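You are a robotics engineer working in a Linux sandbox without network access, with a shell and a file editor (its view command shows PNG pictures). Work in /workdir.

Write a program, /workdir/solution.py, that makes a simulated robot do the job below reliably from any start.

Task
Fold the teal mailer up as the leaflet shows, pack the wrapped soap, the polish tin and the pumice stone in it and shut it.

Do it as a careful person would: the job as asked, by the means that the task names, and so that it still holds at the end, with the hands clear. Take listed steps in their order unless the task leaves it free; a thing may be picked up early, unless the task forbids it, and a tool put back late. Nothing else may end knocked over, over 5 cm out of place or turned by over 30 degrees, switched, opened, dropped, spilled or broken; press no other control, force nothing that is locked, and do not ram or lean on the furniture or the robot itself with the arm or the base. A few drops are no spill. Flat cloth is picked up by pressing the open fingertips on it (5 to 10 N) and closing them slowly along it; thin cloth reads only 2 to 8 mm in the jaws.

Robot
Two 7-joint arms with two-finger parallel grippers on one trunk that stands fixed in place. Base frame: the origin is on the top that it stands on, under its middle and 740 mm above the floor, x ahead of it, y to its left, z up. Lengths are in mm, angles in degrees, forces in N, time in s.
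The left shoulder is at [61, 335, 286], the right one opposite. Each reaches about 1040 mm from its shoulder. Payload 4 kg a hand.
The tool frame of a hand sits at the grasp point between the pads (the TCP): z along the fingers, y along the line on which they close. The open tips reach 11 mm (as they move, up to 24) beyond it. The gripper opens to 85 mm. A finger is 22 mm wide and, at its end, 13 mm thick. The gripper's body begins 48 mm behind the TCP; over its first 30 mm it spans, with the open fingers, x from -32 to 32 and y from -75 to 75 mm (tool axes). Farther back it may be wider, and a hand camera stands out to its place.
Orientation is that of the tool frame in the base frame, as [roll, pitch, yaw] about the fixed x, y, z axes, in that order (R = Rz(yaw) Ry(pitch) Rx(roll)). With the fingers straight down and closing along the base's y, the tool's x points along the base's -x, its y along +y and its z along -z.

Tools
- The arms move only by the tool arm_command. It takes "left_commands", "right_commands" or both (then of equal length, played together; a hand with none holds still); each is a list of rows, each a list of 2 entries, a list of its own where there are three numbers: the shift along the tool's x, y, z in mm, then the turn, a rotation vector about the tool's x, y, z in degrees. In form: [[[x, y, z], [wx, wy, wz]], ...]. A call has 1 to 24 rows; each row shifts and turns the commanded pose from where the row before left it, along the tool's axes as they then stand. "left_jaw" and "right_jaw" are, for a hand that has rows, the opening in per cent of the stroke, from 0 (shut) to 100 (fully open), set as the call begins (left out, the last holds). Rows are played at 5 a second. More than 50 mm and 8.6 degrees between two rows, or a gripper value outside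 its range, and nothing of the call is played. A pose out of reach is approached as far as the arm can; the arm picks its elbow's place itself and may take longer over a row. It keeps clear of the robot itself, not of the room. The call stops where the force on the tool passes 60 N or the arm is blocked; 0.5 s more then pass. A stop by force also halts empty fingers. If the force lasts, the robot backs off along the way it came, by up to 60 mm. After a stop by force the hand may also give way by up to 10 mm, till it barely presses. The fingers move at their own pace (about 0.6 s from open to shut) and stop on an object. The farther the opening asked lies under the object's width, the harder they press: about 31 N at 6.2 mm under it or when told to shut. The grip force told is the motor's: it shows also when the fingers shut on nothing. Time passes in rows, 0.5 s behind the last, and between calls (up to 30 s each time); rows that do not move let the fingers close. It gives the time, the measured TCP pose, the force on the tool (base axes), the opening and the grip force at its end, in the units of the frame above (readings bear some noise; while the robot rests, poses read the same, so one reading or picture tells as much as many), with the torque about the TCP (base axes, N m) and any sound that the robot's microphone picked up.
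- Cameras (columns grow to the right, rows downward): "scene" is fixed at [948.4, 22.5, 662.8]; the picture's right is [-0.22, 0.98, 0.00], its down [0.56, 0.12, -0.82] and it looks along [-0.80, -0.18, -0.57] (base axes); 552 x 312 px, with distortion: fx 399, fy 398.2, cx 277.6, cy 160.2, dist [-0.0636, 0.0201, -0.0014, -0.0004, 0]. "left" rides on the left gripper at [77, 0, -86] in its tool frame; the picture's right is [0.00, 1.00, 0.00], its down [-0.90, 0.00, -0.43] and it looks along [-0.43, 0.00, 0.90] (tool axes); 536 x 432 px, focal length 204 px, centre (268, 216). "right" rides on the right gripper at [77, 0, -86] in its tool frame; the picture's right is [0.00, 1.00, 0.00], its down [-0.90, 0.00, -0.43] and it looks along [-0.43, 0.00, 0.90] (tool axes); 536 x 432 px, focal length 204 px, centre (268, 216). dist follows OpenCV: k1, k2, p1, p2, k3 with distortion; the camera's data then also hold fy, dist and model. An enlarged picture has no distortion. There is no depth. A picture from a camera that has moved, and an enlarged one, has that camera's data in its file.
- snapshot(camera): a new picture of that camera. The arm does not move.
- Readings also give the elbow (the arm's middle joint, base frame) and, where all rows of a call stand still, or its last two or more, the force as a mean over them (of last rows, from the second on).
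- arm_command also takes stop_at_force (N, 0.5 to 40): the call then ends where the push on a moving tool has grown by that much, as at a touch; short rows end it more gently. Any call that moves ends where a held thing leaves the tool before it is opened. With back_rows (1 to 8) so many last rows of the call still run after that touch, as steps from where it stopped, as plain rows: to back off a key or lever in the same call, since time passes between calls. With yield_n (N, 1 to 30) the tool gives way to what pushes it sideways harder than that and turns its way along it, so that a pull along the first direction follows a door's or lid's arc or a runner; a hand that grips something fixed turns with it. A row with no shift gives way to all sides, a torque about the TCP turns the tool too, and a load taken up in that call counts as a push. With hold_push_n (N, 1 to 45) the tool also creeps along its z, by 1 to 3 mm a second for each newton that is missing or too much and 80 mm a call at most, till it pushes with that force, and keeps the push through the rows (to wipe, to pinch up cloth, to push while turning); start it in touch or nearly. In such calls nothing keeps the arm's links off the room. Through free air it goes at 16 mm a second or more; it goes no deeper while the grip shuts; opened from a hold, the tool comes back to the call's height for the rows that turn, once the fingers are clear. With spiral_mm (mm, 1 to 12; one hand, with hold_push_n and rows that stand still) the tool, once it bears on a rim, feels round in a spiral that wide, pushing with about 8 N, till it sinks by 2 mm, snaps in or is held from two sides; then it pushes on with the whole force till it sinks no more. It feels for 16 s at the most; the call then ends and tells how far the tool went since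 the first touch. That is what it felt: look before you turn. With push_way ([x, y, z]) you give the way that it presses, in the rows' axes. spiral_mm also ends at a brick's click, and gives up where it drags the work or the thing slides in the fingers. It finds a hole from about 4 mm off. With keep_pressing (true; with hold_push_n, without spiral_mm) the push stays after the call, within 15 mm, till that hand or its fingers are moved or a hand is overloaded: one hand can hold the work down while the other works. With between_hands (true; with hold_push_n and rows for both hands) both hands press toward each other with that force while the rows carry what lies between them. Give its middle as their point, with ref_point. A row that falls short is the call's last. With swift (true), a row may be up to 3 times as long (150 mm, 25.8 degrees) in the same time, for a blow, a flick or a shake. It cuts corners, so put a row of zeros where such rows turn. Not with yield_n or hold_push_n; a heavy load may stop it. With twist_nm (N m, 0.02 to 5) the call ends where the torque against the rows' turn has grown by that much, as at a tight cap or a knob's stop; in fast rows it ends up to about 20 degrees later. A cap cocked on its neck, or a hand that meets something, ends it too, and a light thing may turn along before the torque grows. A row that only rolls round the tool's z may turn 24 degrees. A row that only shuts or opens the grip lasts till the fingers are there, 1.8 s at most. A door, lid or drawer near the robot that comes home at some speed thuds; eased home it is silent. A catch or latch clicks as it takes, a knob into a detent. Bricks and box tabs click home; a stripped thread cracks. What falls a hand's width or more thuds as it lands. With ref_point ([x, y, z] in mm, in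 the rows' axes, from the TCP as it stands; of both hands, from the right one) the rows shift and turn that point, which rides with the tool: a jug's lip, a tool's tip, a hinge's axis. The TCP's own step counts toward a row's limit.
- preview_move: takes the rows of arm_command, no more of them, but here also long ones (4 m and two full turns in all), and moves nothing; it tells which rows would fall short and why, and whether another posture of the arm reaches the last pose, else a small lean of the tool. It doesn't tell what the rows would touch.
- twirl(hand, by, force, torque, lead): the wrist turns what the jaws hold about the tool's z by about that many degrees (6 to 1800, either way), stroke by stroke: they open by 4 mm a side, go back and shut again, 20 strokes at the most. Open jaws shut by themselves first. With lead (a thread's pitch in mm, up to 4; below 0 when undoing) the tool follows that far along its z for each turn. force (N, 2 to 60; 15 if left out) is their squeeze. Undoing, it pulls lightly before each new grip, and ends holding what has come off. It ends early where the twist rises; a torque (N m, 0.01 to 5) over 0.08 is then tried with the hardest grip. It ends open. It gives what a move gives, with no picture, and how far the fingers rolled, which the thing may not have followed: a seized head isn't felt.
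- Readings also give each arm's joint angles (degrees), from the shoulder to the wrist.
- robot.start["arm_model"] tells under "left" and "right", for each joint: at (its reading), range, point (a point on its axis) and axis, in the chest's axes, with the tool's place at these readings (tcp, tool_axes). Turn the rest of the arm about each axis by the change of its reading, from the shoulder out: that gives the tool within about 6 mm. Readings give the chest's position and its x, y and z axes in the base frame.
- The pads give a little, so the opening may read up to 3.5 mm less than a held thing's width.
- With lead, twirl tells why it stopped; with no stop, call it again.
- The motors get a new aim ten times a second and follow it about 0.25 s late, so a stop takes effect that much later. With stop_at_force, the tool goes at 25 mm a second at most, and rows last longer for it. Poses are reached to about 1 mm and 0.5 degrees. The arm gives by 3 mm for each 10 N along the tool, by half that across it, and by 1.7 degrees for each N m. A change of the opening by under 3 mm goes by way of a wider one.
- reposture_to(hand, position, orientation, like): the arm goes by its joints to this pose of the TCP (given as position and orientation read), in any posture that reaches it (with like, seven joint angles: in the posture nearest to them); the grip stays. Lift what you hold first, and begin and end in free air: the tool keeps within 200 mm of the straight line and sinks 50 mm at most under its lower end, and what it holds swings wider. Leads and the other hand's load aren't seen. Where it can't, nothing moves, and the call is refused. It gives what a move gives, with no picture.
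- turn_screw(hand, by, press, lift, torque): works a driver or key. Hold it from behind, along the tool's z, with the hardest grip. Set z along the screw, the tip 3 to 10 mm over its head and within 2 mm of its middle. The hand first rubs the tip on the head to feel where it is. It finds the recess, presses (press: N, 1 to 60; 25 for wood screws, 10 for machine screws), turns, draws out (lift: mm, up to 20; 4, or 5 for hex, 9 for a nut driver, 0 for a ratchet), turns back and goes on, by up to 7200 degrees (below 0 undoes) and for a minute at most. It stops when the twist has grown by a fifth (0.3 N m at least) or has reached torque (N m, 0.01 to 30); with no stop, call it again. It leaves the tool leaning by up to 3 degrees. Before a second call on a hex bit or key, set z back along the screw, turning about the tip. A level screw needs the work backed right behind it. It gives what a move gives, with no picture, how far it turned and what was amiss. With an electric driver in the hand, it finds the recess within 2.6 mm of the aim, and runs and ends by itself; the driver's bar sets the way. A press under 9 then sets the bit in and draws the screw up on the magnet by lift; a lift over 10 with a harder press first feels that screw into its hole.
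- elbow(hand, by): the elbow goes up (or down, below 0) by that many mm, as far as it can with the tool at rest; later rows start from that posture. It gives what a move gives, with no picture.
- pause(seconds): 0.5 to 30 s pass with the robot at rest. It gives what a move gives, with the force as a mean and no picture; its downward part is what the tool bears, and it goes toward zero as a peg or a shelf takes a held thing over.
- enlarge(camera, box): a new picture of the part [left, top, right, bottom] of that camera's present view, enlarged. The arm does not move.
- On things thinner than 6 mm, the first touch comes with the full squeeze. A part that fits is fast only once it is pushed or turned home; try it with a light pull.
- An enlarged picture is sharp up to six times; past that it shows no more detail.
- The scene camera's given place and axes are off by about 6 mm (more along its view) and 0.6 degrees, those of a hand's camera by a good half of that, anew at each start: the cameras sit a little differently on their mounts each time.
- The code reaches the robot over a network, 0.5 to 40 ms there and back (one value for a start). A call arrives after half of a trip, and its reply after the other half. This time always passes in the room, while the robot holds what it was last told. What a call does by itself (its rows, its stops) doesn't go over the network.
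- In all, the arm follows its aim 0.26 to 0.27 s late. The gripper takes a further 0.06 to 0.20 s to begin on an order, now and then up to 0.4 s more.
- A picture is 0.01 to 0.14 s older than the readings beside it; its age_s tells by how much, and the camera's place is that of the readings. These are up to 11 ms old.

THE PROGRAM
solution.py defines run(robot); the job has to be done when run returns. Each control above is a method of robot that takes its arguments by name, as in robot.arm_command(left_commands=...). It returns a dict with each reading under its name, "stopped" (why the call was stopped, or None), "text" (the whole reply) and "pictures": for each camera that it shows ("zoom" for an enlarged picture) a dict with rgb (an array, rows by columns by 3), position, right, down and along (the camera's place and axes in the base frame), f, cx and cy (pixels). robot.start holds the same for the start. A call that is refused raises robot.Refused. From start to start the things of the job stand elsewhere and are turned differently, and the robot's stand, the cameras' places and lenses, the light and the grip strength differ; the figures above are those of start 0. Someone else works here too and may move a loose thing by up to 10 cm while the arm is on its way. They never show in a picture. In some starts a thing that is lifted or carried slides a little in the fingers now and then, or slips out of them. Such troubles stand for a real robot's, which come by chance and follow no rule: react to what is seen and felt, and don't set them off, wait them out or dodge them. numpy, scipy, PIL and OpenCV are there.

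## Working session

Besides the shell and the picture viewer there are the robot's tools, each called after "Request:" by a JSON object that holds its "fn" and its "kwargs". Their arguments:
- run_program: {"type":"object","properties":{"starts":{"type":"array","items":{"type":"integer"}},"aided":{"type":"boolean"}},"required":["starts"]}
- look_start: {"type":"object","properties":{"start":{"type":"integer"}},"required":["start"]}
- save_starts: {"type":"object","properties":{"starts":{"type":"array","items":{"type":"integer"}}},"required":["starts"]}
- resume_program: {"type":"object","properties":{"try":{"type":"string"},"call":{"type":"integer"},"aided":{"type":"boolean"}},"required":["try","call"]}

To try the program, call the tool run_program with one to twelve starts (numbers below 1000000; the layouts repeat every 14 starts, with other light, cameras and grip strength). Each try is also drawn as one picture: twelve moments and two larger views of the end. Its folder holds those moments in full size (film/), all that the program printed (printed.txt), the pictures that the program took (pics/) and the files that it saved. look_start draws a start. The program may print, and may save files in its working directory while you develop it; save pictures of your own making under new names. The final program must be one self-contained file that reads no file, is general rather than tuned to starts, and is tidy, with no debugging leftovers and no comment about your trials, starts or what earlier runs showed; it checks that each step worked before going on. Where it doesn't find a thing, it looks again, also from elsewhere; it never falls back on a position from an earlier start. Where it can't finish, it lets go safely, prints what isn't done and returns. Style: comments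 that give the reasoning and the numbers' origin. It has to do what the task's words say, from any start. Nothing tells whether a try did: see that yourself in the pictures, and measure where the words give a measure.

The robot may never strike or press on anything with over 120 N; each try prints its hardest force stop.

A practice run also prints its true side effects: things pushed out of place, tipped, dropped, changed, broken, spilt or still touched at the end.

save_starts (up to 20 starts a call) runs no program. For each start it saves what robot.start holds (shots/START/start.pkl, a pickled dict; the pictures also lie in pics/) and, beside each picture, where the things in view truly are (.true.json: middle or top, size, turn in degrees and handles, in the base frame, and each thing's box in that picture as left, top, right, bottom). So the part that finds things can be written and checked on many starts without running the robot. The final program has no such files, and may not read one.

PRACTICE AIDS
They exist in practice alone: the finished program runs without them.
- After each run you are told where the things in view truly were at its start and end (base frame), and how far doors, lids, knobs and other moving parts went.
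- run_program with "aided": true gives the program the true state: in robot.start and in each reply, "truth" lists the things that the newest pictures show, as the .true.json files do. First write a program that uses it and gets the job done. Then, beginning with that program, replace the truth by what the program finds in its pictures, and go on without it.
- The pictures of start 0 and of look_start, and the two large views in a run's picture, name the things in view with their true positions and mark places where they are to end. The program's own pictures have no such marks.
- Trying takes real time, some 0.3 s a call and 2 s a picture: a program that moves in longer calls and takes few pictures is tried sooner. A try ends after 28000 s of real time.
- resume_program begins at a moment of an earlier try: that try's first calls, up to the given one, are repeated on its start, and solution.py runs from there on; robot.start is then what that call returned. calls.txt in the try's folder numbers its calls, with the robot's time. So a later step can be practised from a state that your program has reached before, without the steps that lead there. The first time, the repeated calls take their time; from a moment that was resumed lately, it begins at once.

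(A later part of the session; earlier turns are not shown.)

```bash
cd /workdir; wc -l s/*.py; grep -n "def " s/steps.py
```

```text
   263 s/eyes.py
   280 s/geo.py
   396 s/handle.py
   354 s/plan.py
   226 s/rig.py
   567 s/steps.py
   118 s/watch.py
  2204 total
4:def arc(angle, radius):
9:def on_tuck(u, slope, fold, radius, behind=0):
15:def hooking(frame, edge):
23:def lid_at(slope):
30:    def measure(self, hand, name, angles):
34:    def pinch_flap(self, hand, frame):
39:    def bite(self, hand, outside, edge, inward, force):
43:        def pressed(frame):  # It is the wrist that gives way, by a degree for 6 mm. The hand is turned to make up for it.
60:    def fold_front(self, last):
66:        def pad(c, angle, radius=None):
72:        def over(c):
76:        def frames(c):
98:    def raise_back(self):
100:        def tipped(c, angle):
105:        def frames(c):
122:    def fold_back(self):
126:        def hook(c, angle, behind=0):
131:        def held(c, angle):
135:        def raising(c):
139:        def frames(c):
161:    def fold_ear(self, wall, s):
166:        def pushed(c, angle):
174:        def frames(c):
179:        def cost(c):
194:    def right_back_wall(self, s):
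196:        def frames(c):
199:            def pushed(wall, above=0):
212:    def roll(self, s):
217:        def outer_pad(c, crease, angle, radius, folds):
223:        def curl(c, angle, radius=62):
226:        def lift(c, angle):
229:        def over(c, angle, fold, radius, lean):
237:        def down(z, width, side=0, forward=38, fold=99):
241:        def lifting(c):
244:        def rolling(c):
252:        def check(*states):
295:    def lay_in(self, name, s):
299:        def frames(c, off=0):
327:    def inspect(self, name, hand, near, height=0):
332:    def stowed(self, name):
339:    def push_out(self, name, s):
343:        def frames(c):
358:    def leaves_room(self, name, s):
363:    def slope(self):
366:    def fold_wing(self, s):
371:        def on_lid(u, along, off, slope):
374:        def turned(c, angle):
378:        def pushed(u, along, off, slope, lean, angle):
381:        def pushing(c):
386:        def turning(c):
406:    def fold_tuck(self):
410:        def held(c, slope, fold):
414:        def frames(c):
429:    def shut(self):
433:        def rim(c):
438:        def swung(c, slope, fold, lean):
442:        def home(c, slope, lean):
446:        def squaring(c):
452:        def frames(c):
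474:    def stages(self):
476:        def step(name, done, do, *arguments):
479:        def at(name, least):
482:        def side(s, word):
487:        def packing(name, s):
506:    def withdraw(self, hand):
519:    def recover(self):
531:    def attempt(self, step):
542:    def complete(self, stage):
552:    def stand_clear(self):
560:def run(robot):
```

```bash
cd /workdir; cat s/steps.py
```

```text
# ---------------------------------------------------------------- the steps
def arc(angle, radius):
    """Outward and up from a crease to a point on the outer face of a panel that is folded by that angle."""
    return radius * cs(angle) + 1.5 * sn(angle), 1.5 + radius * sn(angle) - 1.5 * cs(angle)


def on_tuck(u, slope, fold, radius, behind=0):
    """A point of the tuck flap, when the lid stands so many degrees up from lying back."""
    v, z, _ = 109 * heading(slope) + radius * heading(slope + fold) + behind * heading(slope + fold - 90)
    return np.array([u, 63.4 + v, 62 + z])


def hooking(frame, edge):
    """Frames that bring a pad down behind a flap with its upper edge at `edge`, and draw it to where `frame` pinches it."""
    (p, R), width, folds = frame
    end = p + R[:, 2] * tip_z(width)
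    start = np.array([end[0], max(end[1], edge[1]) + 14, min(end[2], edge[2] - 18)])
    return [(pad_at(point, R, 60, V), 60, state) for point, state in ((start + 55 * Z, {}), (start, {}), (end, folds))]


def lid_at(slope):
    return {"back": 84, "lid": slope - 84}


class Job(Handler):
    """The leaflet's steps. Each one starts from the folds that were last seen, so that it can be tried again."""

    def measure(self, hand, name, angles):
        """Measures a fold, whose likeliest angles come first."""
        self.look(hand, states=[{name: angle} for angle in angles])

    def pinch_flap(self, hand, frame):
        self.follow(hand, [frame] * 2, 8, jaws={hand: 0})
        if not 1.3 < self.rig.width(hand) < 8:
            raise Failed("the flap is not between the fingers")

    def bite(self, hand, outside, edge, inward, force):
        """Presses a pad against the edge of a flat panel, and lifts it by friction along the frames `edge`.

        The pad bears on the bench meanwhile: from 1 mm higher it would ride up onto the card."""
        def pressed(frame):  # It is the wrist that gives way, by a degree for 6 mm. The hand is turned to make up for it.
            p, R = frame[0]
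            return (p + inward * off + Z * up, rot(np.cross(inward, Z), off / 6) @ R), *frame[1:]

        rig = self.rig
        self.follow(hand, [outside] * 4, 6)
        up, off = rig.bear(hand, 8)[2], 0
        for _ in range(8):
            self.follow(hand, [pressed(edge[0])] * 3, 2.5)
            felt = rig.force(hand)
            missing = force + felt @ self.M.R @ inward
            if missing < 1.5:
                break
            off += min(4, 0.6 * missing)
            up += np.clip((felt[2] - 6) / 5, -0.8, 1)
        self.follow(hand, [pressed(frame) for frame in edge[1:]], 2.2)

    def fold_front(self, last):
        """A pad lifts the wall's edge by friction, gets under it and takes it round to the angle `last`.

        The first lift needs the holding hand in line with the pad, or the blank turns away. For the second it stands aside."""
        first, lifting = self.folds.get("front", 0), last < 90

        def pad(c, angle, radius=None):
            out, up = arc(angle, radius or np.interp(angle, (0, 60, 120), (55, 46, 45)))
            lean = np.interp(angle, (20, min(last, 100)), (7, c.forward))  # 7 degrees keep the other finger off the card
            up += 11 * abs(sn(c.side)) - np.interp(angle, (0, 10), (1, 0))
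            return pad_at((c.u, -56.5 - out, up), tool(c.camera, lean, c.side), 48, -V), 48, {"front": angle}

        def over(c):
            angles = 8, 15, 30, 45, 60, 75, 90, 110, 130, 145, 160
            return [pad(c, angle) for angle in angles if min(first - 15, 45) <= angle <= last]

        def frames(c):
            outside = pad(c, 0 if lifting else first - 12, 66)
            return [moved(outside, 25 * Z), outside] + over(c)

        works = options(frames, lambda c: abs(c.side) / (20 if lifting else 40) + c.forward / 100,
                        u=(-70, -40, 40, 70), camera=(0, 180), side=(0, -15, 15), forward=(7, 25))
        holds = presses(u=(-70, -45, -20, 20, 45, 70), v=[29 if lifting else 25], camera=(-90, -45, -135, 0, 180, 90),
                        forward=(0, -15 if lifting else 25), side=(0, -15, 15, -30, 30))
        hand, c = self.prepare(works, holds, 46 if lifting else 44, give=0, spacing=50 if lifting else 160)
        self.follow(hand, frames(c)[:2], 6)
        if lifting:  # The crease yields with 3.6 N at the edge, which takes a bite of 13 N. At 23 N the blank creeps away.
            self.bite(hand, pad(c, 0, 66), [pad(c, angle, 54) for angle in (0, 10, 20, 30, 38)], V, 18 + len(self.tried) % 3)
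            self.follow(hand, [pad(c, 30, 62), pad(c, 6, 64)], 8)
        self.follow(hand, over(c), 5)
        self.rig.call("pause", seconds=3 if lifting else 9)  # the crease creeps for about 10 s
        back = [pad(c, angle) for angle in np.linspace(last, last / 2 - 5, 4)] + [pad(c, last / 2 - 5, 66)] * lifting
        self.follow(hand, back + [moved(back[-1], 50 * Z)], 12)
        self.let_go(other(hand))
        if not lifting:  # the ears have met the end strips and are bent back
            self.folds.update({("front ear", s): -22 for s in (1, -1)})
        self.measure(hand, "front", (28, 0) if lifting else range(87, 10, -12))

    def raise_back(self):
        """The back wall has no free edge. So it is held flat, and the floor is tipped up by the front wall."""
        def tipped(c, angle):
            (p, R), hinge, turn = astride(c)[-1][0], np.array([c.u, -56.5, 1.5]), rot(U, -angle / 4)
            p = hinge + 113 * (V - cs(angle) * V + sn(angle) * Z) + turn @ (p - hinge)
            return (p, turn @ R), 3, {"floor": angle, "back": angle, "front": 90 - 0.75 * angle}

        def frames(c):
            risen = [(*astride(c)[-1][:2], {"back": angle}) for angle in (8, 16, 28, 42)]
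            return astride(c) + [tipped(c, angle) for angle in range(16, 81, 16)] + risen

        holds = presses(130, u=(-80, -50, 50, 80), v=[88], camera=range(-135, 181, 45),
                        forward=(-8, -16), side=(0, -20, 20, -40, 40))
        hand, c = self.prepare(pinches(frames=frames), holds, 30, overhang=45, shared=8)
        self.follow(hand, frames(c)[3:8], 12)
        self.rig.call("pause", seconds=9)  # with the wall under 33 degrees, the blank would rock over onto it
        self.rig.shift(other(hand), 22 * Z, mm=8)
        self.follow(hand, [tipped(c, 60), tipped(c, 45)], 12)
        self.rig.shift(other(hand), 110 * Z)
        self.grips[other(hand)] = None
        self.follow(hand, [tipped(c, angle) for angle in (30, 15, 0)], 12)
        self.folds["front"] = 90
        self.measure(other(hand), "back", (39, 46, 32, 24, 16, 8, 0))

    def fold_back(self):
        """A finger hooks behind a wing of the lid and stands it up. Then the hand pinches it and lays the wall over."""
        first = self.folds["back"] + self.folds.get("lid", 0) * 0.6

        def hook(c, angle, behind=0):
            out, up = arc(angle, 156)
            point = c.s * 116, 56.5 + out + behind, up - np.interp(angle, (30, 90), (22, 34))
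            return pad_at(point, tool(c.camera, 0, c.s * c.side), 60, V), 60, {"back": angle}

        def held(c, angle):
            point = c.s * 116, 56.5 + 61 * cs(angle), 61 * sn(angle) + 62
            return tips_at(point, tool(c.camera, 0, c.s * c.side), 3), 3, {"back": angle, "lid": 90 - angle}

        def raising(c):
            behind = hook(c, first - 2, 18)
            return [moved(behind, 50 * Z), behind] + [hook(c, angle) for angle in np.linspace(first, 80, 4)]

        def frames(c):
            above = *moved(held(c, 90), 80 * Z)[:2], {"back": 84, "lid": -27}
            return raising(c) + [held(c, angle) for angle in (90, 105, 120, 136, 152)] + [above]

        works = options(frames, lambda c: c.side / 100, s=(1, -1), camera=(0, 180), side=(0, 15, 30))
        hand, c = self.prepare(works, pinches(), 0, give=10, overhang=20, shared=9)
        self.follow(hand, raising(c), 12)
        self.pinch_flap(hand, held(c, 84))
        self.follow(hand, [held(c, 90)], 4)
        # Bearing on the wall's top keeps the floor down, so that the other hand can make room.
        sunk = self.rig.bear(hand, 20)
        self.follow(hand, [moved(held(c, angle), sunk) for angle in (100, 110, 120)], 4)
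        self.let_go(other(hand))
        self.make_way(other(hand), [self.M.pose(held(c, 152)[0])], room=170)
        self.follow(hand, [moved(held(c, angle), sunk) for angle in (130, 140, 152)], 4)
        self.rig.call("pause", seconds=8)
        self.follow(hand, [moved(held(c, angle), sunk) for angle in (138, 122, 109)], 8)
        self.rig.jaws(hand, 85)
        self.follow(hand, [moved(held(c, 90), 10 * Z), moved(held(c, 85), 90 * Z)], 15)
        self.folds.update({("back ear", s): -16 for s in (1, -1)})
        self.look(hand, states=[{"back": back, "lid": lid} for back in range(84, 0, -8) for lid in range(-28, 60, 11)])

    def fold_ear(self, wall, s):
        """The shut fingers sweep an ear round till it lies against its wall."""
        name, back = (wall + " ear", s), wall == "back"
        first = self.folds[name]

        def pushed(c, angle):
            camera = -np.interp(angle, (10, 100), (c.turn, 90 if back else c.turn))
            R = tool(90 + s * (camera - 90), np.interp(angle, (30, 150), (c.ahead, c.forward)),
                     s * np.interp(angle, (10, 90, 150), (c.side, 0, c.last)))
            at = s * (100 + np.interp(angle, (10, 60, 150), (46 if back else 44, 37, 40))), 71 if back else -79
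            tip = touching(name, {**self.folds, **upright, name: angle}, at, R, SHUT)
            return tips_at(tip + Z * max(0, 7 - (tip + SHUT @ R.T)[:, 2].min()), R, 0), 0, {**upright, name: max(angle, first)}

        def frames(c):
            sweep = [pushed(c, angle) for angle in np.linspace(first, 166, 10)]
            behind = moved(sweep[0], V * (12 if back else -12))
            return [moved(behind, (s * 32, 0, 20)), behind] + sweep

        def cost(c):
            """The fingers widen upward. Unless they turn or lean, they meet the ear so near its crease that the mailer swings."""
            return ((c.turn / 3 + c.side if back else 60 - 4 * c.side) + c.ahead + c.last + abs(c.forward)) / 150

        upright = {} if back else {"front": 90}
        choices = (dict(turn=(0, 45, 90), side=(0, 15, 30), ahead=(15, 30, 40), forward=(10, 25)) if back
                   else dict(turn=(90, -90), side=(0, 15), ahead=[0], forward=(0, -10)))
        works = options(frames, cost, last=(0, 15), **choices)
        works = [o for o in works if not back or o.choice.turn < 90 or o.choice.ahead == 40]  # or the hand fouls the wing
        hand, c = self.prepare(works, pinches(self.sides()))
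        self.ease(hand, frames(c), 10)
        self.rig.call("pause", seconds=2)
        self.follow(hand, [moved(pushed(c, angle), up * Z) for angle, up in ((145, 0), (120, 6), (95, 16), (80, 60))], 16, 8)
        self.measure(hand, name, (93, 60, 30, 0))

    def right_back_wall(self, s):
        """Folding its ear lets the back wall sink. A push on the ear's upper edge stands it up again."""
        def frames(c):
            R = tool(90 - s * (c.turn + 90), c.forward, s * c.side)

            def pushed(wall, above=0):
                Q, t = placed({"back": wall, ("back ear", s): 90})["back ear", s]
                return tips_at(Q @ (s * 142, 103.2, 1.5) + t + (0, -4, above), R, 0), 0, {"back": min(wall, 90)}
            return [pushed(first, 20), pushed(first), pushed(80), pushed(90), pushed(93)]

        first = self.folds["back"] - 3
        works = options(frames, lambda c: (c.turn / 3 + c.side + c.forward) / 100, turn=(0, 45), side=(0, 15), forward=(10, 25))
        hand, c = self.prepare(works, pinches())
        self.follow(hand, frames(c), 4)
        self.rig.call("pause", seconds=8)
        self.rig.shift(hand, 30 * Z, mm=10)
        self.measure(hand, "back", range(84, 60, -5))

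    def roll(self, s):
        """An end strip is lifted like the front wall, rolled over the ears, and pressed down till its tabs click home."""
        rig, strip = self.rig, [("outer", s), ("top", s), ("inner", s)]
        outer, top, inner = strip

        def outer_pad(c, crease, angle, radius, folds):
            out, up = arc(angle, radius)
            up += 11 * sn(c.forward) - np.interp(angle, (0, 5), (1, 0))
            point = s * (crease + out), np.interp(angle, (55, 100), (-28, -20)), up
            return pad_at(point, tool(-90, c.forward, s * 7), 54, s * U), 54, folds

        def curl(c, angle, radius=62):
            return outer_pad(c, 167, angle, radius, {inner: angle})

        def lift(c, angle):
            return outer_pad(c, 103.5, 18 + 1.1 * angle, np.interp(angle, (0, 35), (104, 98)), {outer: angle, top: 45})

        def over(c, angle, fold, radius, lean):
            """The inner finger's back pushes the strip over, far enough from the creases not to dig into the card."""
            share = ramp(fold, 30, 92)
            R = tool(-90, c.forward + (19 - c.forward) * share, s * lean)
            folds = {outer: angle, top: max(0, fold - 25), inner: min(fold, 25)}
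            tip = touching(inner, folds, (s * (170.5 + radius), 22 * share), R, FINGER * (1, -s * np.sign(R[0, 1]), 1))
            return pad_at(tip, R, 54, -s * U), 54, folds

        def down(z, width, side=0, forward=38, fold=99):
            """Astride the wall, and leaning so far that the palm comes down on its top before the tips reach the floor."""
            return pad_at((s * 106, 28, z), tool(-90, forward, s * side), width, s * U), width, {outer: 90, top: 81, inner: fold}

        def lifting(c):
            return [moved(curl(c, 0, 75), 25 * Z), curl(c, 0, 75), curl(c, 40)] + [lift(c, angle) for angle in range(0, 76, 15)]

        def rolling(c):
            pushes = [over(c, *a) for a in ((28, 22, 42, c.side), (50, 28, 38, c.side), (72, 30, 34, c.side), (90, 33, 32, 20),
                                            (90, 55, 32, 25), (90, 75, 33, 25), (90, 92, 35, 25))]
            return [moved(pushes[0], 60 * Z), *pushes, down(41, 54, 22, 22, 15)]

        # The jaws close as the hand goes down. So the inner fingertip keeps 42 mm from the wall's top, and stays on the strip.
        closing = [down(36, 44, 14, 30, 35), down(33, 34, 5, 38, 55), down(31, 24, fold=70), down(31, 16, fold=85)]

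        def check(*states):
            self.look(hand, states=[dict(zip(strip, state)) for state in states])

        flat = bool(self.folds.get(outer, 0) < 22)
        if flat and not self.sides():
            self.right_back_wall(s)
        works = options(lambda c: lifting(c) * flat + rolling(c) + closing[:3] + [down(80, 44)],
                        lambda c: (c.forward + 15 - c.side) / 100, forward=(0, 15, 30), side=(0, 15))
        hand, c = self.prepare(works, pinches(self.sides()))
        if flat:
            self.follow(hand, lifting(c)[:2], 6)
            if self.folds.get(inner, 0) + self.folds.get(top, 0) < 12:
                self.bite(hand, curl(c, 0, 75), [curl(c, angle) for angle in range(0, 51, 10)], -s * U, 11)
< truncated lines 265-282 >
...16)
        for force in (28, 35, 42, 49):  # the tabs go in at 10 to 42 N
            if "click" not in rig.heard:
                rig.bear(hand, force)
        rig.bear(hand, 0)
        rig.jaws(hand, 44)
        self.follow(hand, [down(80, 44)], 20)
        check((90, 81, 99), (52, 37, 70), (51, 52, 45), (70, 65, 70), (39, 12, 12))
        if self.folds[outer] < 80 or not ("click" in rig.heard or stood):
            raise Failed("the side wall's tabs did not catch")
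        self.folds.update({outer: 90, top: 81, inner: 99, ("front ear", s): 90, ("back ear", s): 90, "front": 90})
        self.locked |= {*strip, ("front ear", s), ("back ear", s), "front"}

    def lay_in(self, name, s):
        """The goods lie side by side across the floor. The hand can't get near a side wall, so it sets them down farther in."""
        width = THINGS[name][1]

        def frames(c, off=0):
            u = s * (51 - width / 2) if s else 2
            lowered = Frame(u, 5 - off, c.turn).pose(shifted(grasp(c.lean, width), Z * (6 if s else 17))), width + 8, {}
            return [moved(lowered, (85 if s else 70) * Z), lowered]

        for turn in range(8):
            picks, before = self.best_picks(name), self.M
            works = options(frames, lambda c: np.minimum(picks[c.lean][0], 6) + abs(c.lean[0]) / 50,
                            lean=LEANS[:3], turn=(90, -90))
            with contextlib.suppress(NoWay):
                hand, c = self.prepare(works, give=2, exposed=[name])
                cost = picks[c.lean][0][HANDS.index(hand)]
                # A thing that only a hand with a steep lean can take is first laid down in the open.
                if self.M is not before or cost > 1.5 + turn / 2 and self.set_aside(name, self.M.out(card(self.folds))):
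                    continue
                if cost < np.inf and self.pick(name, hand, c.lean):
                    break
        else:
            raise Failed(f"the {name} can't be taken")
        self.approach(hand, [self.M.pose(frame[0]) for frame in frames(c)])
        self.check_load(name)
        self.look(hand)
        above, lowered = frames(c, self.slid(name, self.views[0], c.lean) @ self.M.R @ V)
        self.follow(hand, [above], 20)
        height = self.set_down(name, hand, self.M.pose(lowered[0]), spare=24)
        self.follow(hand, [above], 20)
        self.inspect(name, hand, self.M.out(lowered[0][0]), height)

    def inspect(self, name, hand, near, height=0):
        self.look(hand)
        if not self.spot(name, self.views[:1], near, 30, height):
            self.seek(name)

    def stowed(self, name):
        """Whether a thing lies in the mailer, clear of where the lid's wings and tuck flap go down."""
        if name not in self.packed:
            return False
        points = self.packed[name].out(lifted(outline(name), 0))
        return abs(points[:, 0]).max() < 87 and points[:, 1].min() > -48

    def push_out(self, name, s):
        """One pad pushes a thing toward its side wall. The hand leans away from it, so the other finger clears the thing."""
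        width, lying = THINGS[name][1], self.packed[name]

        def frames(c):
            R = tool(c.camera, c.forward, -25 * s)
            first, last = ((pad_at((s * u, lying.c[1], 11 + 11 * abs(R[2, 0])), R, 58, -s * U), 58, {})
                           for u in (s * lying.c[0] - width / 2 - 4, 79 - width))
            return [moved(first, 85 * Z), first, last]

        hand, c = self.prepare(options(frames, lambda c: abs(c.forward) / 50, camera=(90, -90), forward=(0, 15, -15)), give=2)
        above, first, last = frames(c)
        self.approach(hand, [self.M.pose(frame[0]) for frame in frames(c)], 58)
        self.look(hand)
        self.follow(hand, [above, moved(first, 20 * Z)], 20)
        self.ease(hand, [first, last], 5)
        self.follow(hand, [moved(last, -15 * s * U), moved(above, 15 * Z)], 15)
        self.inspect(name, hand, self.M.out(s * (79 - width / 2) * U))

    def leaves_room(self, name, s):
        """False while a thing lies square on its own side and is still to be pushed out."""
        (length, width, _), lying = THINGS[name], self.packed.get(name)
        return bool(lying) and not (0 < s * lying.c[0] < 75 - width / 2 and (length == width or abs(cs(lying.yaw)) < 0.3))

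    def slope(self):
        return self.folds.get("back", 0) + self.folds.get("lid", 0)

    def fold_wing(self, s):
        """A wing is pinched and turned square to the lid; then one finger lays it against the lid."""
        name, slope = ("wing", s), self.slope()
        Q, t = placed(self.folds)[name]

        def on_lid(u, along, off, slope):
            return np.array([s * u, 62 + along * cs(slope) - off * sn(slope), 62 + along * sn(slope) + off * cs(slope)])

        def turned(c, angle):
            point = on_lid(92 + 38 * cs(angle), 68, 38 * sn(angle), 90 - c.lean)
            return tips_at(point, tool(90 - s * (90 + angle), -c.lean), 3), 3, {**lid_at(90 - c.lean), name: angle}

        def pushed(u, along, off, slope, lean, angle):
            return pad_at(on_lid(u, along, off + 11, slope), tool(-90, -lean), 40, s * U), 40, {**lid_at(slope), name: angle}

        def pushing(c):
            pushes = [pushed(90, 65, 24, 70, c.lean, 95), pushed(70, 58, 20, 66, 5, 135),
                      pushed(56, 50, 12, 60, 0, 160), pushed(49, 48, 4, 52, 0, 170)]
            return pushes + [moved(pushes[2], by) for by in ((5 * s, -20, 10), (40 * s, -45, 25), (55 * s, -45, 90))]

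        def turning(c):
            if flat:
                turns = [turned(c, angle) for angle in np.linspace(c.first, 98, 5)]
                return hooking(turns[0], Q @ (s * 116, 210.5, 0) + t) + turns
            around = pushed(130, 65, 24, slope, c.lean, self.folds[name])
            return [moved(around, 60 * Z), around]

        flat = self.folds.get(name, 0) < 45
        works = options(lambda c: turning(c) + pushing(c), lambda c: (22 - c.lean) / 50 + (c.first - 22) / 100,
                        lean=(8, 15, 22), first=(22, 36))
        hand, c = self.prepare(works, pinches(self.sides()))
        self.ease(hand, turning(c)[:3], 15)
        if flat:
            self.pinch_flap(hand, turning(c)[3])
            self.ease(hand, turning(c)[4:], 8, 7)
        self.ease(hand, pushing(c)[:4], 7, 5, jaws={hand: 40})
        self.rig.call("pause", seconds=1.5)
        self.follow(hand, pushing(c)[4:], 16)
        self.look(hand, states=[{name: angle, "lid": lid} for angle in range(96, -5, -16) for lid in (-22, -16, -28, -34)])

    def fold_tuck(self):
        """The tuck flap is pinched and turned forward, which lays the lid back."""
        edge = on_tuck(0, self.slope(), self.folds.get("tuck", 0), 54)

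        def held(c, slope, fold):
            R = tool(c.camera, slope + fold - 90, c.side)
            return tips_at(on_tuck(c.u, slope, fold, 24 + 11 * abs(sn(c.side))), R, 3), 3, {**lid_at(slope), "tuck": fold}

        def frames(c):
            turning = [held(c, *angles) for angles in ((66, 20), (50, 55), (38, 82), (28, 107), (60, 55))]
            return hooking(turning[0], edge) + turning + [moved(turning[-1], -70 * turning[-1][0][1][:, 2])]

        works = options(frames, lambda c: abs(c.side) / 50 + abs(c.u) / 200, u=(0, -30, 30), camera=(0, 180), side=(0, -15, 15))
        hand, c = self.prepare(works, pinches(self.sides()))
        self.ease(hand, frames(c)[:3], 15)
        self.pinch_flap(hand, frames(c)[3])
        self.ease(hand, frames(c)[4:7], 8, 5)
        self.rig.call("pause", seconds=2)
        self.follow(hand, frames(c)[7:8], 10, 5)
        self.rig.jaws(hand, 70, 2)
        self.follow(hand, frames(c)[8:], 20)
        self.look(hand, states=[{"tuck": angle, "lid": lid} for angle in range(53, -5, -13) for lid in (-22, -16, -28, -34)])

    def shut(self):
        """A finger swings the lid over by its tuck flap, keeps that bent till it is behind the front wall, and presses home."""
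        slope, fold = self.slope(), self.folds["tuck"]

        def rim(c):
            R = tool(90 - 90 * c.s, c.forward, c.s * 25)
            on = tips_at((c.s * 105.5, 0, 65) + 3 * R[:, 0], R, 0), 0, {}
            return [moved(on, 25 * Z), on]

        def swung(c, slope, fold, lean):
            point = on_tuck(c.u, slope, fold, 36, np.interp(slope + fold, (120, 200), (7, 1.5))) + Z * 11 * abs(sn(c.side))
            return pad_at(point, tool(c.camera, lean, c.side), 50, -V), 50, {"back": 88, "lid": slope - 88, "tuck": fold}

        def home(c, slope, lean):
            point = c.u, 63 + 70 * cs(slope) + 1.5 * sn(slope), 62 + 70 * sn(slope) - 1.5 * cs(slope) + 11 * abs(sn(c.side))
            return pad_at(point, tool(c.camera, lean, c.side), 62, V), 62, {"back": 90, "lid": slope - 90, "tuck": 95}

        def squaring(c):
            """The flap pushes the front wall out as it goes down. A finger, 16.5 mm thick at that height, pushes it back."""
            R, folds = tool(c.camera, 0, c.side), {"back": 90, "lid": 90, "tuck": 88}
            way = (-60, 95), (-90, 90), (-88, 46), (-72, 46), (-88, 46), (-88, 140)
            return [(tips_at((c.u, v, z), R, 0), 0, folds) for v, z in way]

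        def frames(c):
            if slope > 150:  # the flap is in already
                return [moved(home(c, slope, 8), 50 * Z)]
            behind = *moved(swung(c, slope, fold, 0), 22 * np.array([0, sn(slope + fold), -cs(slope + fold)]))[:2], {}
            swing = (62, 55, 0), (80, 72, 0), (95, 92, 0), (110, 106, 0), (130, 114, 3), (146, 118, 8), (156, 115, 16)
            return [moved(behind, 45 * Z), behind] + [swung(c, *a) for a in swing if a[0] > slope - 8]

        works = options(lambda c: frames(c) + squaring(c)[2:3], lambda c: abs(c.side) / 50 + abs(c.u) / 200,
                        u=(0, -30, 30), camera=(0, 180), side=(0, -15, 15))
        holds = options(rim, lambda c: c.forward / 100, lambda c: c, s=(1, -1), forward=(0, 15), thickness=[0])
        hand, c = self.prepare(works, holds, 30)
        self.ease(hand, frames(c), 7)
        self.ease(hand, [home(c, 165, 8), home(c, 173, 4), home(c, 178, 2)], 5, jaws={hand: 62})
        self.rig.bear(hand, 10)
        self.rig.shift(hand, 30 * Z, mm=15)
        self.follow(hand, squaring(c)[:3], 10, jaws={hand: 0})
        self.follow(hand, squaring(c)[3:4], 3, stop_at_force=6)
        self.follow(hand, squaring(c)[4:], 15)
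        self.let_go(other(hand))
        outcomes = (96, 83), (80, 95), (92, 58), (65, 60), (40, 55), (10, 55), (-20, 55)
        self.look(hand, states=[{"lid": lid, "tuck": tuck} for lid, tuck in outcomes])

    def stages(self):
        """The steps, each with its name, test and means. Within a stage an earlier step is done again if it comes undone."""
        def step(name, done, do, *arguments):
            return SimpleNamespace(name=name, done=done, do=functools.partial(do, *arguments), tries=0)

        def at(name, least):
            return lambda: self.folds.get(name, 0) >= least

        def side(s, word):
            return [step(f"fold the {word} front ear", at(("front ear", s), 70), self.fold_ear, "front", s),
                    step(f"fold the {word} back ear", at(("back ear", s), 70), self.fold_ear, "back", s),
                    step(f"roll the {word} side wall", lambda: s in self.sides(), self.roll, s)]

        def packing(name, s):
            return [step(f"pack the {name}", lambda: self.stowed(name), self.lay_in, name, s),
                    step(f"push the {name} aside", lambda: self.leaves_room(name, s), self.push_out, name, s)][:2 if s else 1]

        return [
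            [step("find the mailer and the goods", lambda: self.bare is not None, self.survey)],
            [step("lift the front wall", at("front", 17), self.fold_front, 60),
             step("fold the front wall", at("front", 70), self.fold_front, 160)],
            [step("raise the back wall", at("back", 20), self.raise_back),
             step("fold the back wall", at("back", 72), self.fold_back)],
            side(1, "first"),
            side(-1, "second"),
            packing("wrapped soap", 1) + packing("polish tin", -1) + packing("pumice stone", 0),
            [step("fold the first wing", at(("wing", 1), 80), self.fold_wing, 1),
             step("fold the second wing", at(("wing", -1), 80), self.fold_wing, -1),
             step("fold the tuck flap", at("tuck", 35), self.fold_tuck),
             step("shut the lid", lambda: self.slope() > 172 and self.folds["tuck"] > 70, self.shut)],
        ]

    def withdraw(self, hand):
        """Frees a hand from the card. It may be hooked under a flap, so it goes back the way it came before it rises."""
        rig = self.rig
        if self.grips[hand]:
            return self.let_go(hand)
        back = rig.trail[hand][::-1] * (hand != rig.loaded)
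        if hand != rig.loaded and 1 < rig.width(hand) < 30:
            rig.jaws(hand, 44)
        if back and not rig.move({hand: back}, 10, 6, stop_at_force=18):
            rig.jaws(hand, 85)
        if rig.aim[hand][0][2] < 150:
            rig.shift(hand, -60 * unit(rig.aim[hand][1][:, 2] - Z), mm=10, stop_at_force=25)

    def recover(self):
        """After a failure: frees the hands, the holding one last, gets rid of a load, and sees how things stand."""
        for hand in sorted(HANDS, key=lambda hand: bool(self.grips[hand])):
            with contextlib.suppress(Failed):
                self.withdraw(hand)
            self.rig.trail[hand] = []
        with contextlib.suppress(Failed):
            if self.rig.loaded:
                self.unload()
            if self.M:
                self.reassess()

    def attempt(self, step):
        self.attempted, step.tries = None, step.tries + 1
        try:
            step.do()
            if not step.done():
                raise Failed("it did not hold")
        except Failed as failure:
            print(f"Could not {step.name}: {failure}")
            self.tried.append(self.attempted)
            self.recover()

    def complete(self, stage):
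        """Gives each step up to six tries, in another way if there is a good one."""
        self.tried, self.dead_ends = [], []
        while not all(step.done() for step in stage):
            step = next(step for step in stage if not step.done())
            if step.tries == 6:
                return False
            self.attempt(step)
        return True

    def stand_clear(self):
        for hand in HANDS:
            with contextlib.suppress(Failed):
                self.let_go(hand)
                if self.M:
                    self.make_way(hand, [(self.M.out(100 * Z), tool(0))], room=260)


def run(robot):
    job = Job(Rig(robot))
    stages = job.stages()
    for i, stage in enumerate(stages):
        if not job.complete(stage):
            print("Not done:", ", ".join(step.name for later in stages[i:] for step in later if not step.done()))
            break
    job.stand_clear()
```

```bash
cd /workdir; sed -n 252,296p s/steps.py; cat /tmp/x1.py | head -60
```

```text
        def check(*states):
            self.look(hand, states=[dict(zip(strip, state)) for state in states])

        flat = bool(self.folds.get(outer, 0) < 22)
        if flat and not self.sides():
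            self.right_back_wall(s)
        works = options(lambda c: lifting(c) * flat + rolling(c) + closing[:3] + [down(80, 44)],
                        lambda c: (c.forward + 15 - c.side) / 100, forward=(0, 15, 30), side=(0, 15))
        hand, c = self.prepare(works, pinches(self.sides()))
        if flat:
            self.follow(hand, lifting(c)[:2], 6)
            if self.folds.get(inner, 0) + self.folds.get(top, 0) < 12:
                self.bite(hand, curl(c, 0, 75), [curl(c, angle) for angle in range(0, 51, 10)], -s * U, 11)
                self.follow(hand, [curl(c, 40, 72), curl(c, 6, 72)], 12)
            self.follow(hand, [curl(c, 6, 56), curl(c, 17, 53), curl(c, 30, 51)], 5)
            self.follow(hand, lifting(c)[3:], 7)
            self.follow(hand, [lift(c, 55), lift(c, 35), lift(c, 18)], 15)
            self.follow(hand, [moved(lift(c, 18), 45 * Z), rolling(c)[0]], 25, 8)
            check((39, 12, 12), (20, 12, 12), (3, 12, 12), (0, 0, 0))
            if self.folds[outer] < 22:
                raise Failed("the end strip stayed down")
        rig.heard, stood = "", self.folds[outer] >= 80
        self.follow(hand, rolling(c)[:2], 25, 8)
        self.ease(hand, rolling(c)[2:], 6, 4)
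        for frame in closing:
            self.follow(hand, [frame], 5, 4, jaws={hand: frame[1]})
        self.follow(hand, [down(31, 11)] * 4, 6, jaws={hand: 0})
        rig.jaws(hand, 8)  # a light grip, in which the wall can slide
        if rig.width(hand) > 25:
            raise Failed("the end strip does not roll in")
        self.follow(hand, [down(10, 11)], 4, stop_at_force=16)
        for force in (28, 35, 42, 49):  # the tabs go in at 10 to 42 N
            if "click" not in rig.heard:
                rig.bear(hand, force)
        rig.bear(hand, 0)
        rig.jaws(hand, 44)
        self.follow(hand, [down(80, 44)], 20)
        check((90, 81, 99), (52, 37, 70), (51, 52, 45), (70, 65, 70), (39, 12, 12))
        if self.folds[outer] < 80 or not ("click" in rig.heard or stood):
            raise Failed("the side wall's tabs did not catch")
        self.folds.update({outer: 90, top: 81, inner: 99, ("front ear", s): 90, ("back ear", s): 90, "front": 90})
        self.locked |= {*strip, ("front ear", s), ("back ear", s), "front"}

    def lay_in(self, name, s):
        """The goods lie side by side across the floor. The hand can't get near a side wall, so it sets them down farther in."""
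import pickle
def run(robot):
    s=pickle.load(open('/workdir/runs/082_start47/start.pkl','rb'))
    for k in('arm_model','chest axes','chest position'): robot.start[k]=s[k]
    rig=Rig(robot); hand='left'; M=Frame(296,-99,75.6)
    def show(w):
        T={''.join(x[0] for x in t['name'][12:].split()):t.get('now') for t in rig.now.get('truth') or [] if t['name'].startswith('teal mailer ')}
        print(w,M.inv(rig.pose(hand)[0]).round(1),(rig.force(hand)@M.R).round(),round(rig.width(hand),1),rig.now['left_grasp_force'],[T.get(k) for k in('row','rwt','riw','bw','fw','rbe','rfe')],'CLICK'*('click' in rig.heard))
    rig.jaws(hand,8); show('start')
    for f in (20,30,38):
        rig.bear(hand,f); show(f)
    for w in (11,8,12,8,13,8):
        rig.jaws(hand,w); show(f'w{w}'); rig.bear(hand,38); show('  b')
        if 'click' in rig.heard: break
```

```bash
cd /workdir; cat s/rig.py
```

```text
# ----------------------------------------------------------------- the arms
UPPER_ARM, FOREARM, WRIST = 421, 314, 310  # shoulder to elbow to wrist to TCP, from the arm model
MAST_PLATE = np.array([(-30, 75, -30, 30, 50, 95)])  # a camera mast has its foot at the origin; this juts out of it


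def from_mast(points):
    """The level distance from the mast's middle, which leans back. Nothing may get behind it."""
    return np.hypot(np.maximum(0, points[..., 0] + 20 + 0.13 * points[..., 2]), points[..., 1])


def joints(shoulder, p, R):
    """Elbow and wrist for tool poses, with the elbow at its highest."""
    wrist = p - WRIST * R[..., 2]
    span, ahead = size(wrist - shoulder)[..., None], unit(wrist - shoulder)
    along = np.minimum(UPPER_ARM, (UPPER_ARM ** 2 - FOREARM ** 2 + span ** 2) / (2 * span))
    up = np.sqrt(np.maximum(0, UPPER_ARM ** 2 - along ** 2))
    return shoulder + along * ahead + up * unit(Z - ahead * ahead[..., 2:]), wrist


def links(shoulder, p, R):
    """Points along the middle of the arm, from the shoulder to the gripper's body."""
    chain = np.broadcast_arrays(shoulder, *joints(shoulder, p, R), p - 150 * R[..., 2])
    return np.concatenate([np.linspace(a, b, n, axis=-2) for a, b, n in zip(chain, chain[1:], (9, 8, 4))], -2)


def posture(shoulder, p, R):
    """The wrist's distance from the shoulder, its bend, and its roll from where the camera is on the outside of that bend."""
    elbow, wrist = joints(shoulder, p, R)
    span, fore = size(wrist - shoulder), unit(wrist - elbow)
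    outside = fore + 0.15 * (wrist - shoulder) * (1, 1, 0) / span[..., None]
    x, y = ((outside * R[..., i]).sum(-1) for i in (0, 1))
    return span, np.degrees(np.arccos(np.clip((fore * R[..., 2]).sum(-1), -1, 1))), np.degrees(np.arctan2(y, x))


def slack(shoulder, p, R):
    """How far poses in a row are from the arm's limits, in mm or about half degrees; below 0 out of reach.

    The elbow's stop keeps the wrist 245 mm from the shoulder, the wrist bends by 117 degrees and rolls by 175."""
    span, bend, roll = posture(shoulder, p, R)
    roll[abs(np.diff(roll, prepend=roll[..., :1])) > 180] = 180  # the short way from the last pose leads through the stop
    return np.minimum(np.minimum(span - 258, 722 - span), np.minimum(2 * (110 - bend), 165 - abs(roll)))


def tube(a, b, radius):
    ring = np.array([heading(t)[:2] for t in range(0, 360, 30)]) @ np.linalg.svd([b - a])[2][1:]
    return (np.linspace(a, b, 12)[:, None] + radius * ring).reshape(-1, 3)


def between(start, path, mm, deg):
    """Poses along a path, no more than so many mm and degrees apart."""
    (p, R), out = start, []
    for q, Q in path:
        turn = Rotation.from_matrix(R.T @ Q).as_rotvec()
        n = max(1, int(np.ceil(max(size(q - p) / mm, np.degrees(size(turn)) / deg) - 1e-6)))
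        shares = np.arange(1, n + 1)[:, None] / n
        out += zip(p + (q - p) * shares, R @ Rotation.from_rotvec(turn * shares).as_matrix())
        p, R = q, Q
    return out


def as_rows(start, poses):
    return [[(R.T @ (q - p)).tolist(), Rotation.from_matrix(R.T @ Q).as_rotvec(degrees=True).tolist()]
            for (p, R), (q, Q) in zip([start] + poses, poses)]


class Rig:
    """The robot, driven by poses in the base frame.

    `aim` is the pose that each hand was last told, `trail` its way since it was last in free air, and
    `loaded` the hand with one of the goods."""

    def __init__(self, robot):
        self.robot, self.now, self.heard, self.loaded = robot, robot.start, "", None
        self.chest = np.array(robot.start["chest axes"], float), np.array(robot.start["chest position"], float)
        self.shoulder = {}
        for hand in HANDS:
            points = self.chain(hand)[0]
            self.shoulder[hand] = np.array([*points[0, :2], points[1, 2]])
        self.aim = {hand: self.pose(hand) for hand in HANDS}
        self.trail = {hand: [] for hand in HANDS}

    def pose(self, hand):
        turn = Rotation.from_euler("xyz", self.now[hand + "_orientation"], degrees=True)
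        return np.array(self.now[hand + "_position"], float), turn.as_matrix()

    def force(self, hand):
        return np.array(self.now[hand + "_ft_force"], float)

    def width(self, hand):
        return float(np.clip(self.now[hand + "_width"], 0, 85))

    def chain(self, hand):
        """Where the joints are now, and their axes."""
        model = self.robot.start["arm_model"][hand]
        R, t, points, axes = self.chest[0].T, self.chest[1], [], []
        for point, axis, turn in zip(model["point"], model["axis"], np.subtract(self.now[hand + "_joint angles"], model["at"])):
            points.append(R @ point + t)
            axes.append(R @ axis)
            R = R @ rot(axis, turn)
            t = points[-1] - R @ point
        return np.array(points), np.array(axes)

    def parts(self, camera):
        """The robot as that camera may see it: convex clouds of points."""
        parts = [tube(Z * 0, Z * 55, 52), tube(np.array([-25, 0, 55]), np.array([-115, 0, 700]), 30), *points_on(MAST_PLATE)]
        for hand in HANDS:
            (p, R), boxes, points = self.pose(hand), hull(self.width(hand)), self.chain(hand)[0]
            spine = [self.shoulder[hand] * (1, 1, 0), self.shoulder[hand], points[3], points[5], p - 150 * R[:, 2]]
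            parts += [tube(a, b, 52) for a, b in zip(spine, spine[1:3 if hand == camera else 5])]
            parts += list(points_on(boxes[:-5 if hand == camera else -1]) @ R.T + p)
        return parts

    def call(self, name, **arguments):
        try:
            self.now = {**self.now, **getattr(self.robot, name)(**arguments)}
        except self.robot.Refused as refusal:
            raise Failed(f"the robot refused: {refusal}") from refusal
        self.heard += self.now["text"]
        return self.now

    def move(self, paths, mm=45, deg=8, jaws=None, **options):
        """Follows a path with one hand or both; `jaws` are openings in mm. False if it ended at an awaited touch."""
        poses = {hand: between(self.aim[hand], path, mm, deg) for hand, path in paths.items()}
        count = max(map(len, poses.values()))
        poses = {hand: p + p[-1:] * (count - len(p)) for hand, p in poses.items()}
        jaws = {hand + "_jaw": float(np.clip(width / 0.85, 0, 100)) for hand, width in (jaws or {}).items()}
        for first in range(0, count, 24):
            part = {hand: p[first:first + 24] for hand, p in poses.items()}
            rows = {hand + "_commands": as_rows(self.aim[hand], p) for hand, p in part.items()}
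            idle = {hand: self.force(hand)[2] for hand in HANDS if hand not in paths}
            stopped = self.call("arm_command", **rows, **jaws, **options)["stopped"]
            played = int(stopped.split("row ")[1].split()[0]) - 1 if stopped and "row " in stopped else 24
            for hand, p in part.items():
                self.aim[hand] = p[-1]
                self.trail[hand] += p[:played]
            missed = max(size(self.pose(hand)[0] - self.aim[hand][0]) for hand in paths)
            if stopped or "out of reach" in self.now["text"] and missed > 5:
                self.aim = {hand: self.pose(hand) for hand in HANDS}  # a stop also ends the other hand's push
                if stopped and "held thing" in stopped and self.loaded not in paths:
                    # Spread fingers that come off the card read like a grip that lets go. Grips on card are told by their width.
                    for hand, force in idle.items():
                        self.bear(hand, force)
                    return self.move({hand: p[min(count - 1, first + played):] for hand, p in poses.items()}, mm, deg, **options)
                if stopped and "held thing" not in stopped and "stop_at_force" in options:
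                    return False
                raise Failed(stopped or "a pose was out of reach")
            jaws = {}
        return True

    def shift(self, hand, by, **options):
        return self.move({hand: [shifted(self.aim[hand], by)]}, **options)

    def jaws(self, hand, width, rows=3):
        self.move({hand: [self.aim[hand]] * rows}, jaws={hand: width})

    def bear(self, hand, force):
        """Lowers or lifts a hand till it bears down with that force; the arm gives 0.3 mm a newton. Gives its way."""
        way = 0 * Z
        for _ in range(8):
            missing = force - self.force(hand)[2]
            if abs(missing) < 3:
                return way
            step = -Z * np.clip(missing, -30, 30) * 0.28
            self.shift(hand, step)
            way = way + step
        if force > 5 and self.force(hand)[2] < force / 2:
            raise Failed("there is nothing to bear on")
        return way

    def reaches(self, hand, path):
        """Asks the robot whether its arm can follow a path from where it is."""
        poses = between(self.aim[hand], path, 1000, 100)
        poses = [poses[i] for i in np.unique(np.linspace(0, len(poses) - 1, 24).round().astype(int))]
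        try:
            return "fall short" not in self.robot.preview_move(**{hand + "_commands": as_rows(self.aim[hand], poses)})["text"]
        except self.robot.Refused:
            return False

    def settle(self, hand):
        """In free air: takes out what a stop has left between the aim and the real pose."""
        goal = self.aim[hand]
        for _ in range(3):
            p, R = self.pose(hand)
            if size(p - goal[0]) < 2.2 and Rotation.from_matrix(R.T @ goal[1]).magnitude() < np.radians(1.1):
                return
            if size(self.force(hand)) > 12:
                break
            self.aim[hand] = p, R
            self.move({hand: [goal]})
        raise Failed("the arm was held up on its way")

    def unwind(self):
        """Turns the hands till their last joints are in the middle of their range."""
        paths = {}
        for hand, (p, R) in self.aim.items():
            needed = -self.now[hand + "_joint angles"][6] * np.sign(self.chain(hand)[1][6, 2])
            turn = needed + wrap(bearing(p - self.shoulder[hand]) - bearing(R[:, 0]) - needed)
            paths[hand] = [(p, rot(Z, turn * i / 4) @ R) for i in range(1, 5)]
        self.move(paths)
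        for hand in HANDS:
            self.straighten(hand)

    def flipped(self, hand):
        """A wrist that has been straight may come out of it bent the wrong way, with the forearm half turned."""
        turn, bend = self.now[hand + "_joint angles"][4:6]
        return abs(turn) > 110 or bend < -15

    def straighten(self, hand):
        """Long moves twist the upper arm and let the elbow sink. Lifts it; high up, also undoes half turns of the arm."""
        if abs(self.now[hand + "_joint angles"][2]) > 12:
            self.call("elbow", hand=hand, by=300)
        turn, bend, twist, elbow, forearm, wrist, roll = self.now[hand + "_joint angles"]
        if (abs(twist) > 50 or self.flipped(hand)) and self.aim[hand][0][2] > 240:
            with contextlib.suppress(Failed):
                self.call("reposture_to", hand=hand, position=self.now[hand + "_position"],
                          orientation=self.now[hand + "_orientation"],
                          like=[wrap(turn - twist), abs(bend), 0, elbow, 0, abs(wrist), wrap(roll + forearm)])
            self.aim[hand] = self.pose(hand)

    def swing(self, hand, path, jaws):
        """Goes through free air by stages, since an elbow that is left behind would sink against the mast."""
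        for first in range(0, len(path), 4):
            self.move({hand: path[first:first + 4]}, jaws=jaws)
            self.straighten(hand)
```

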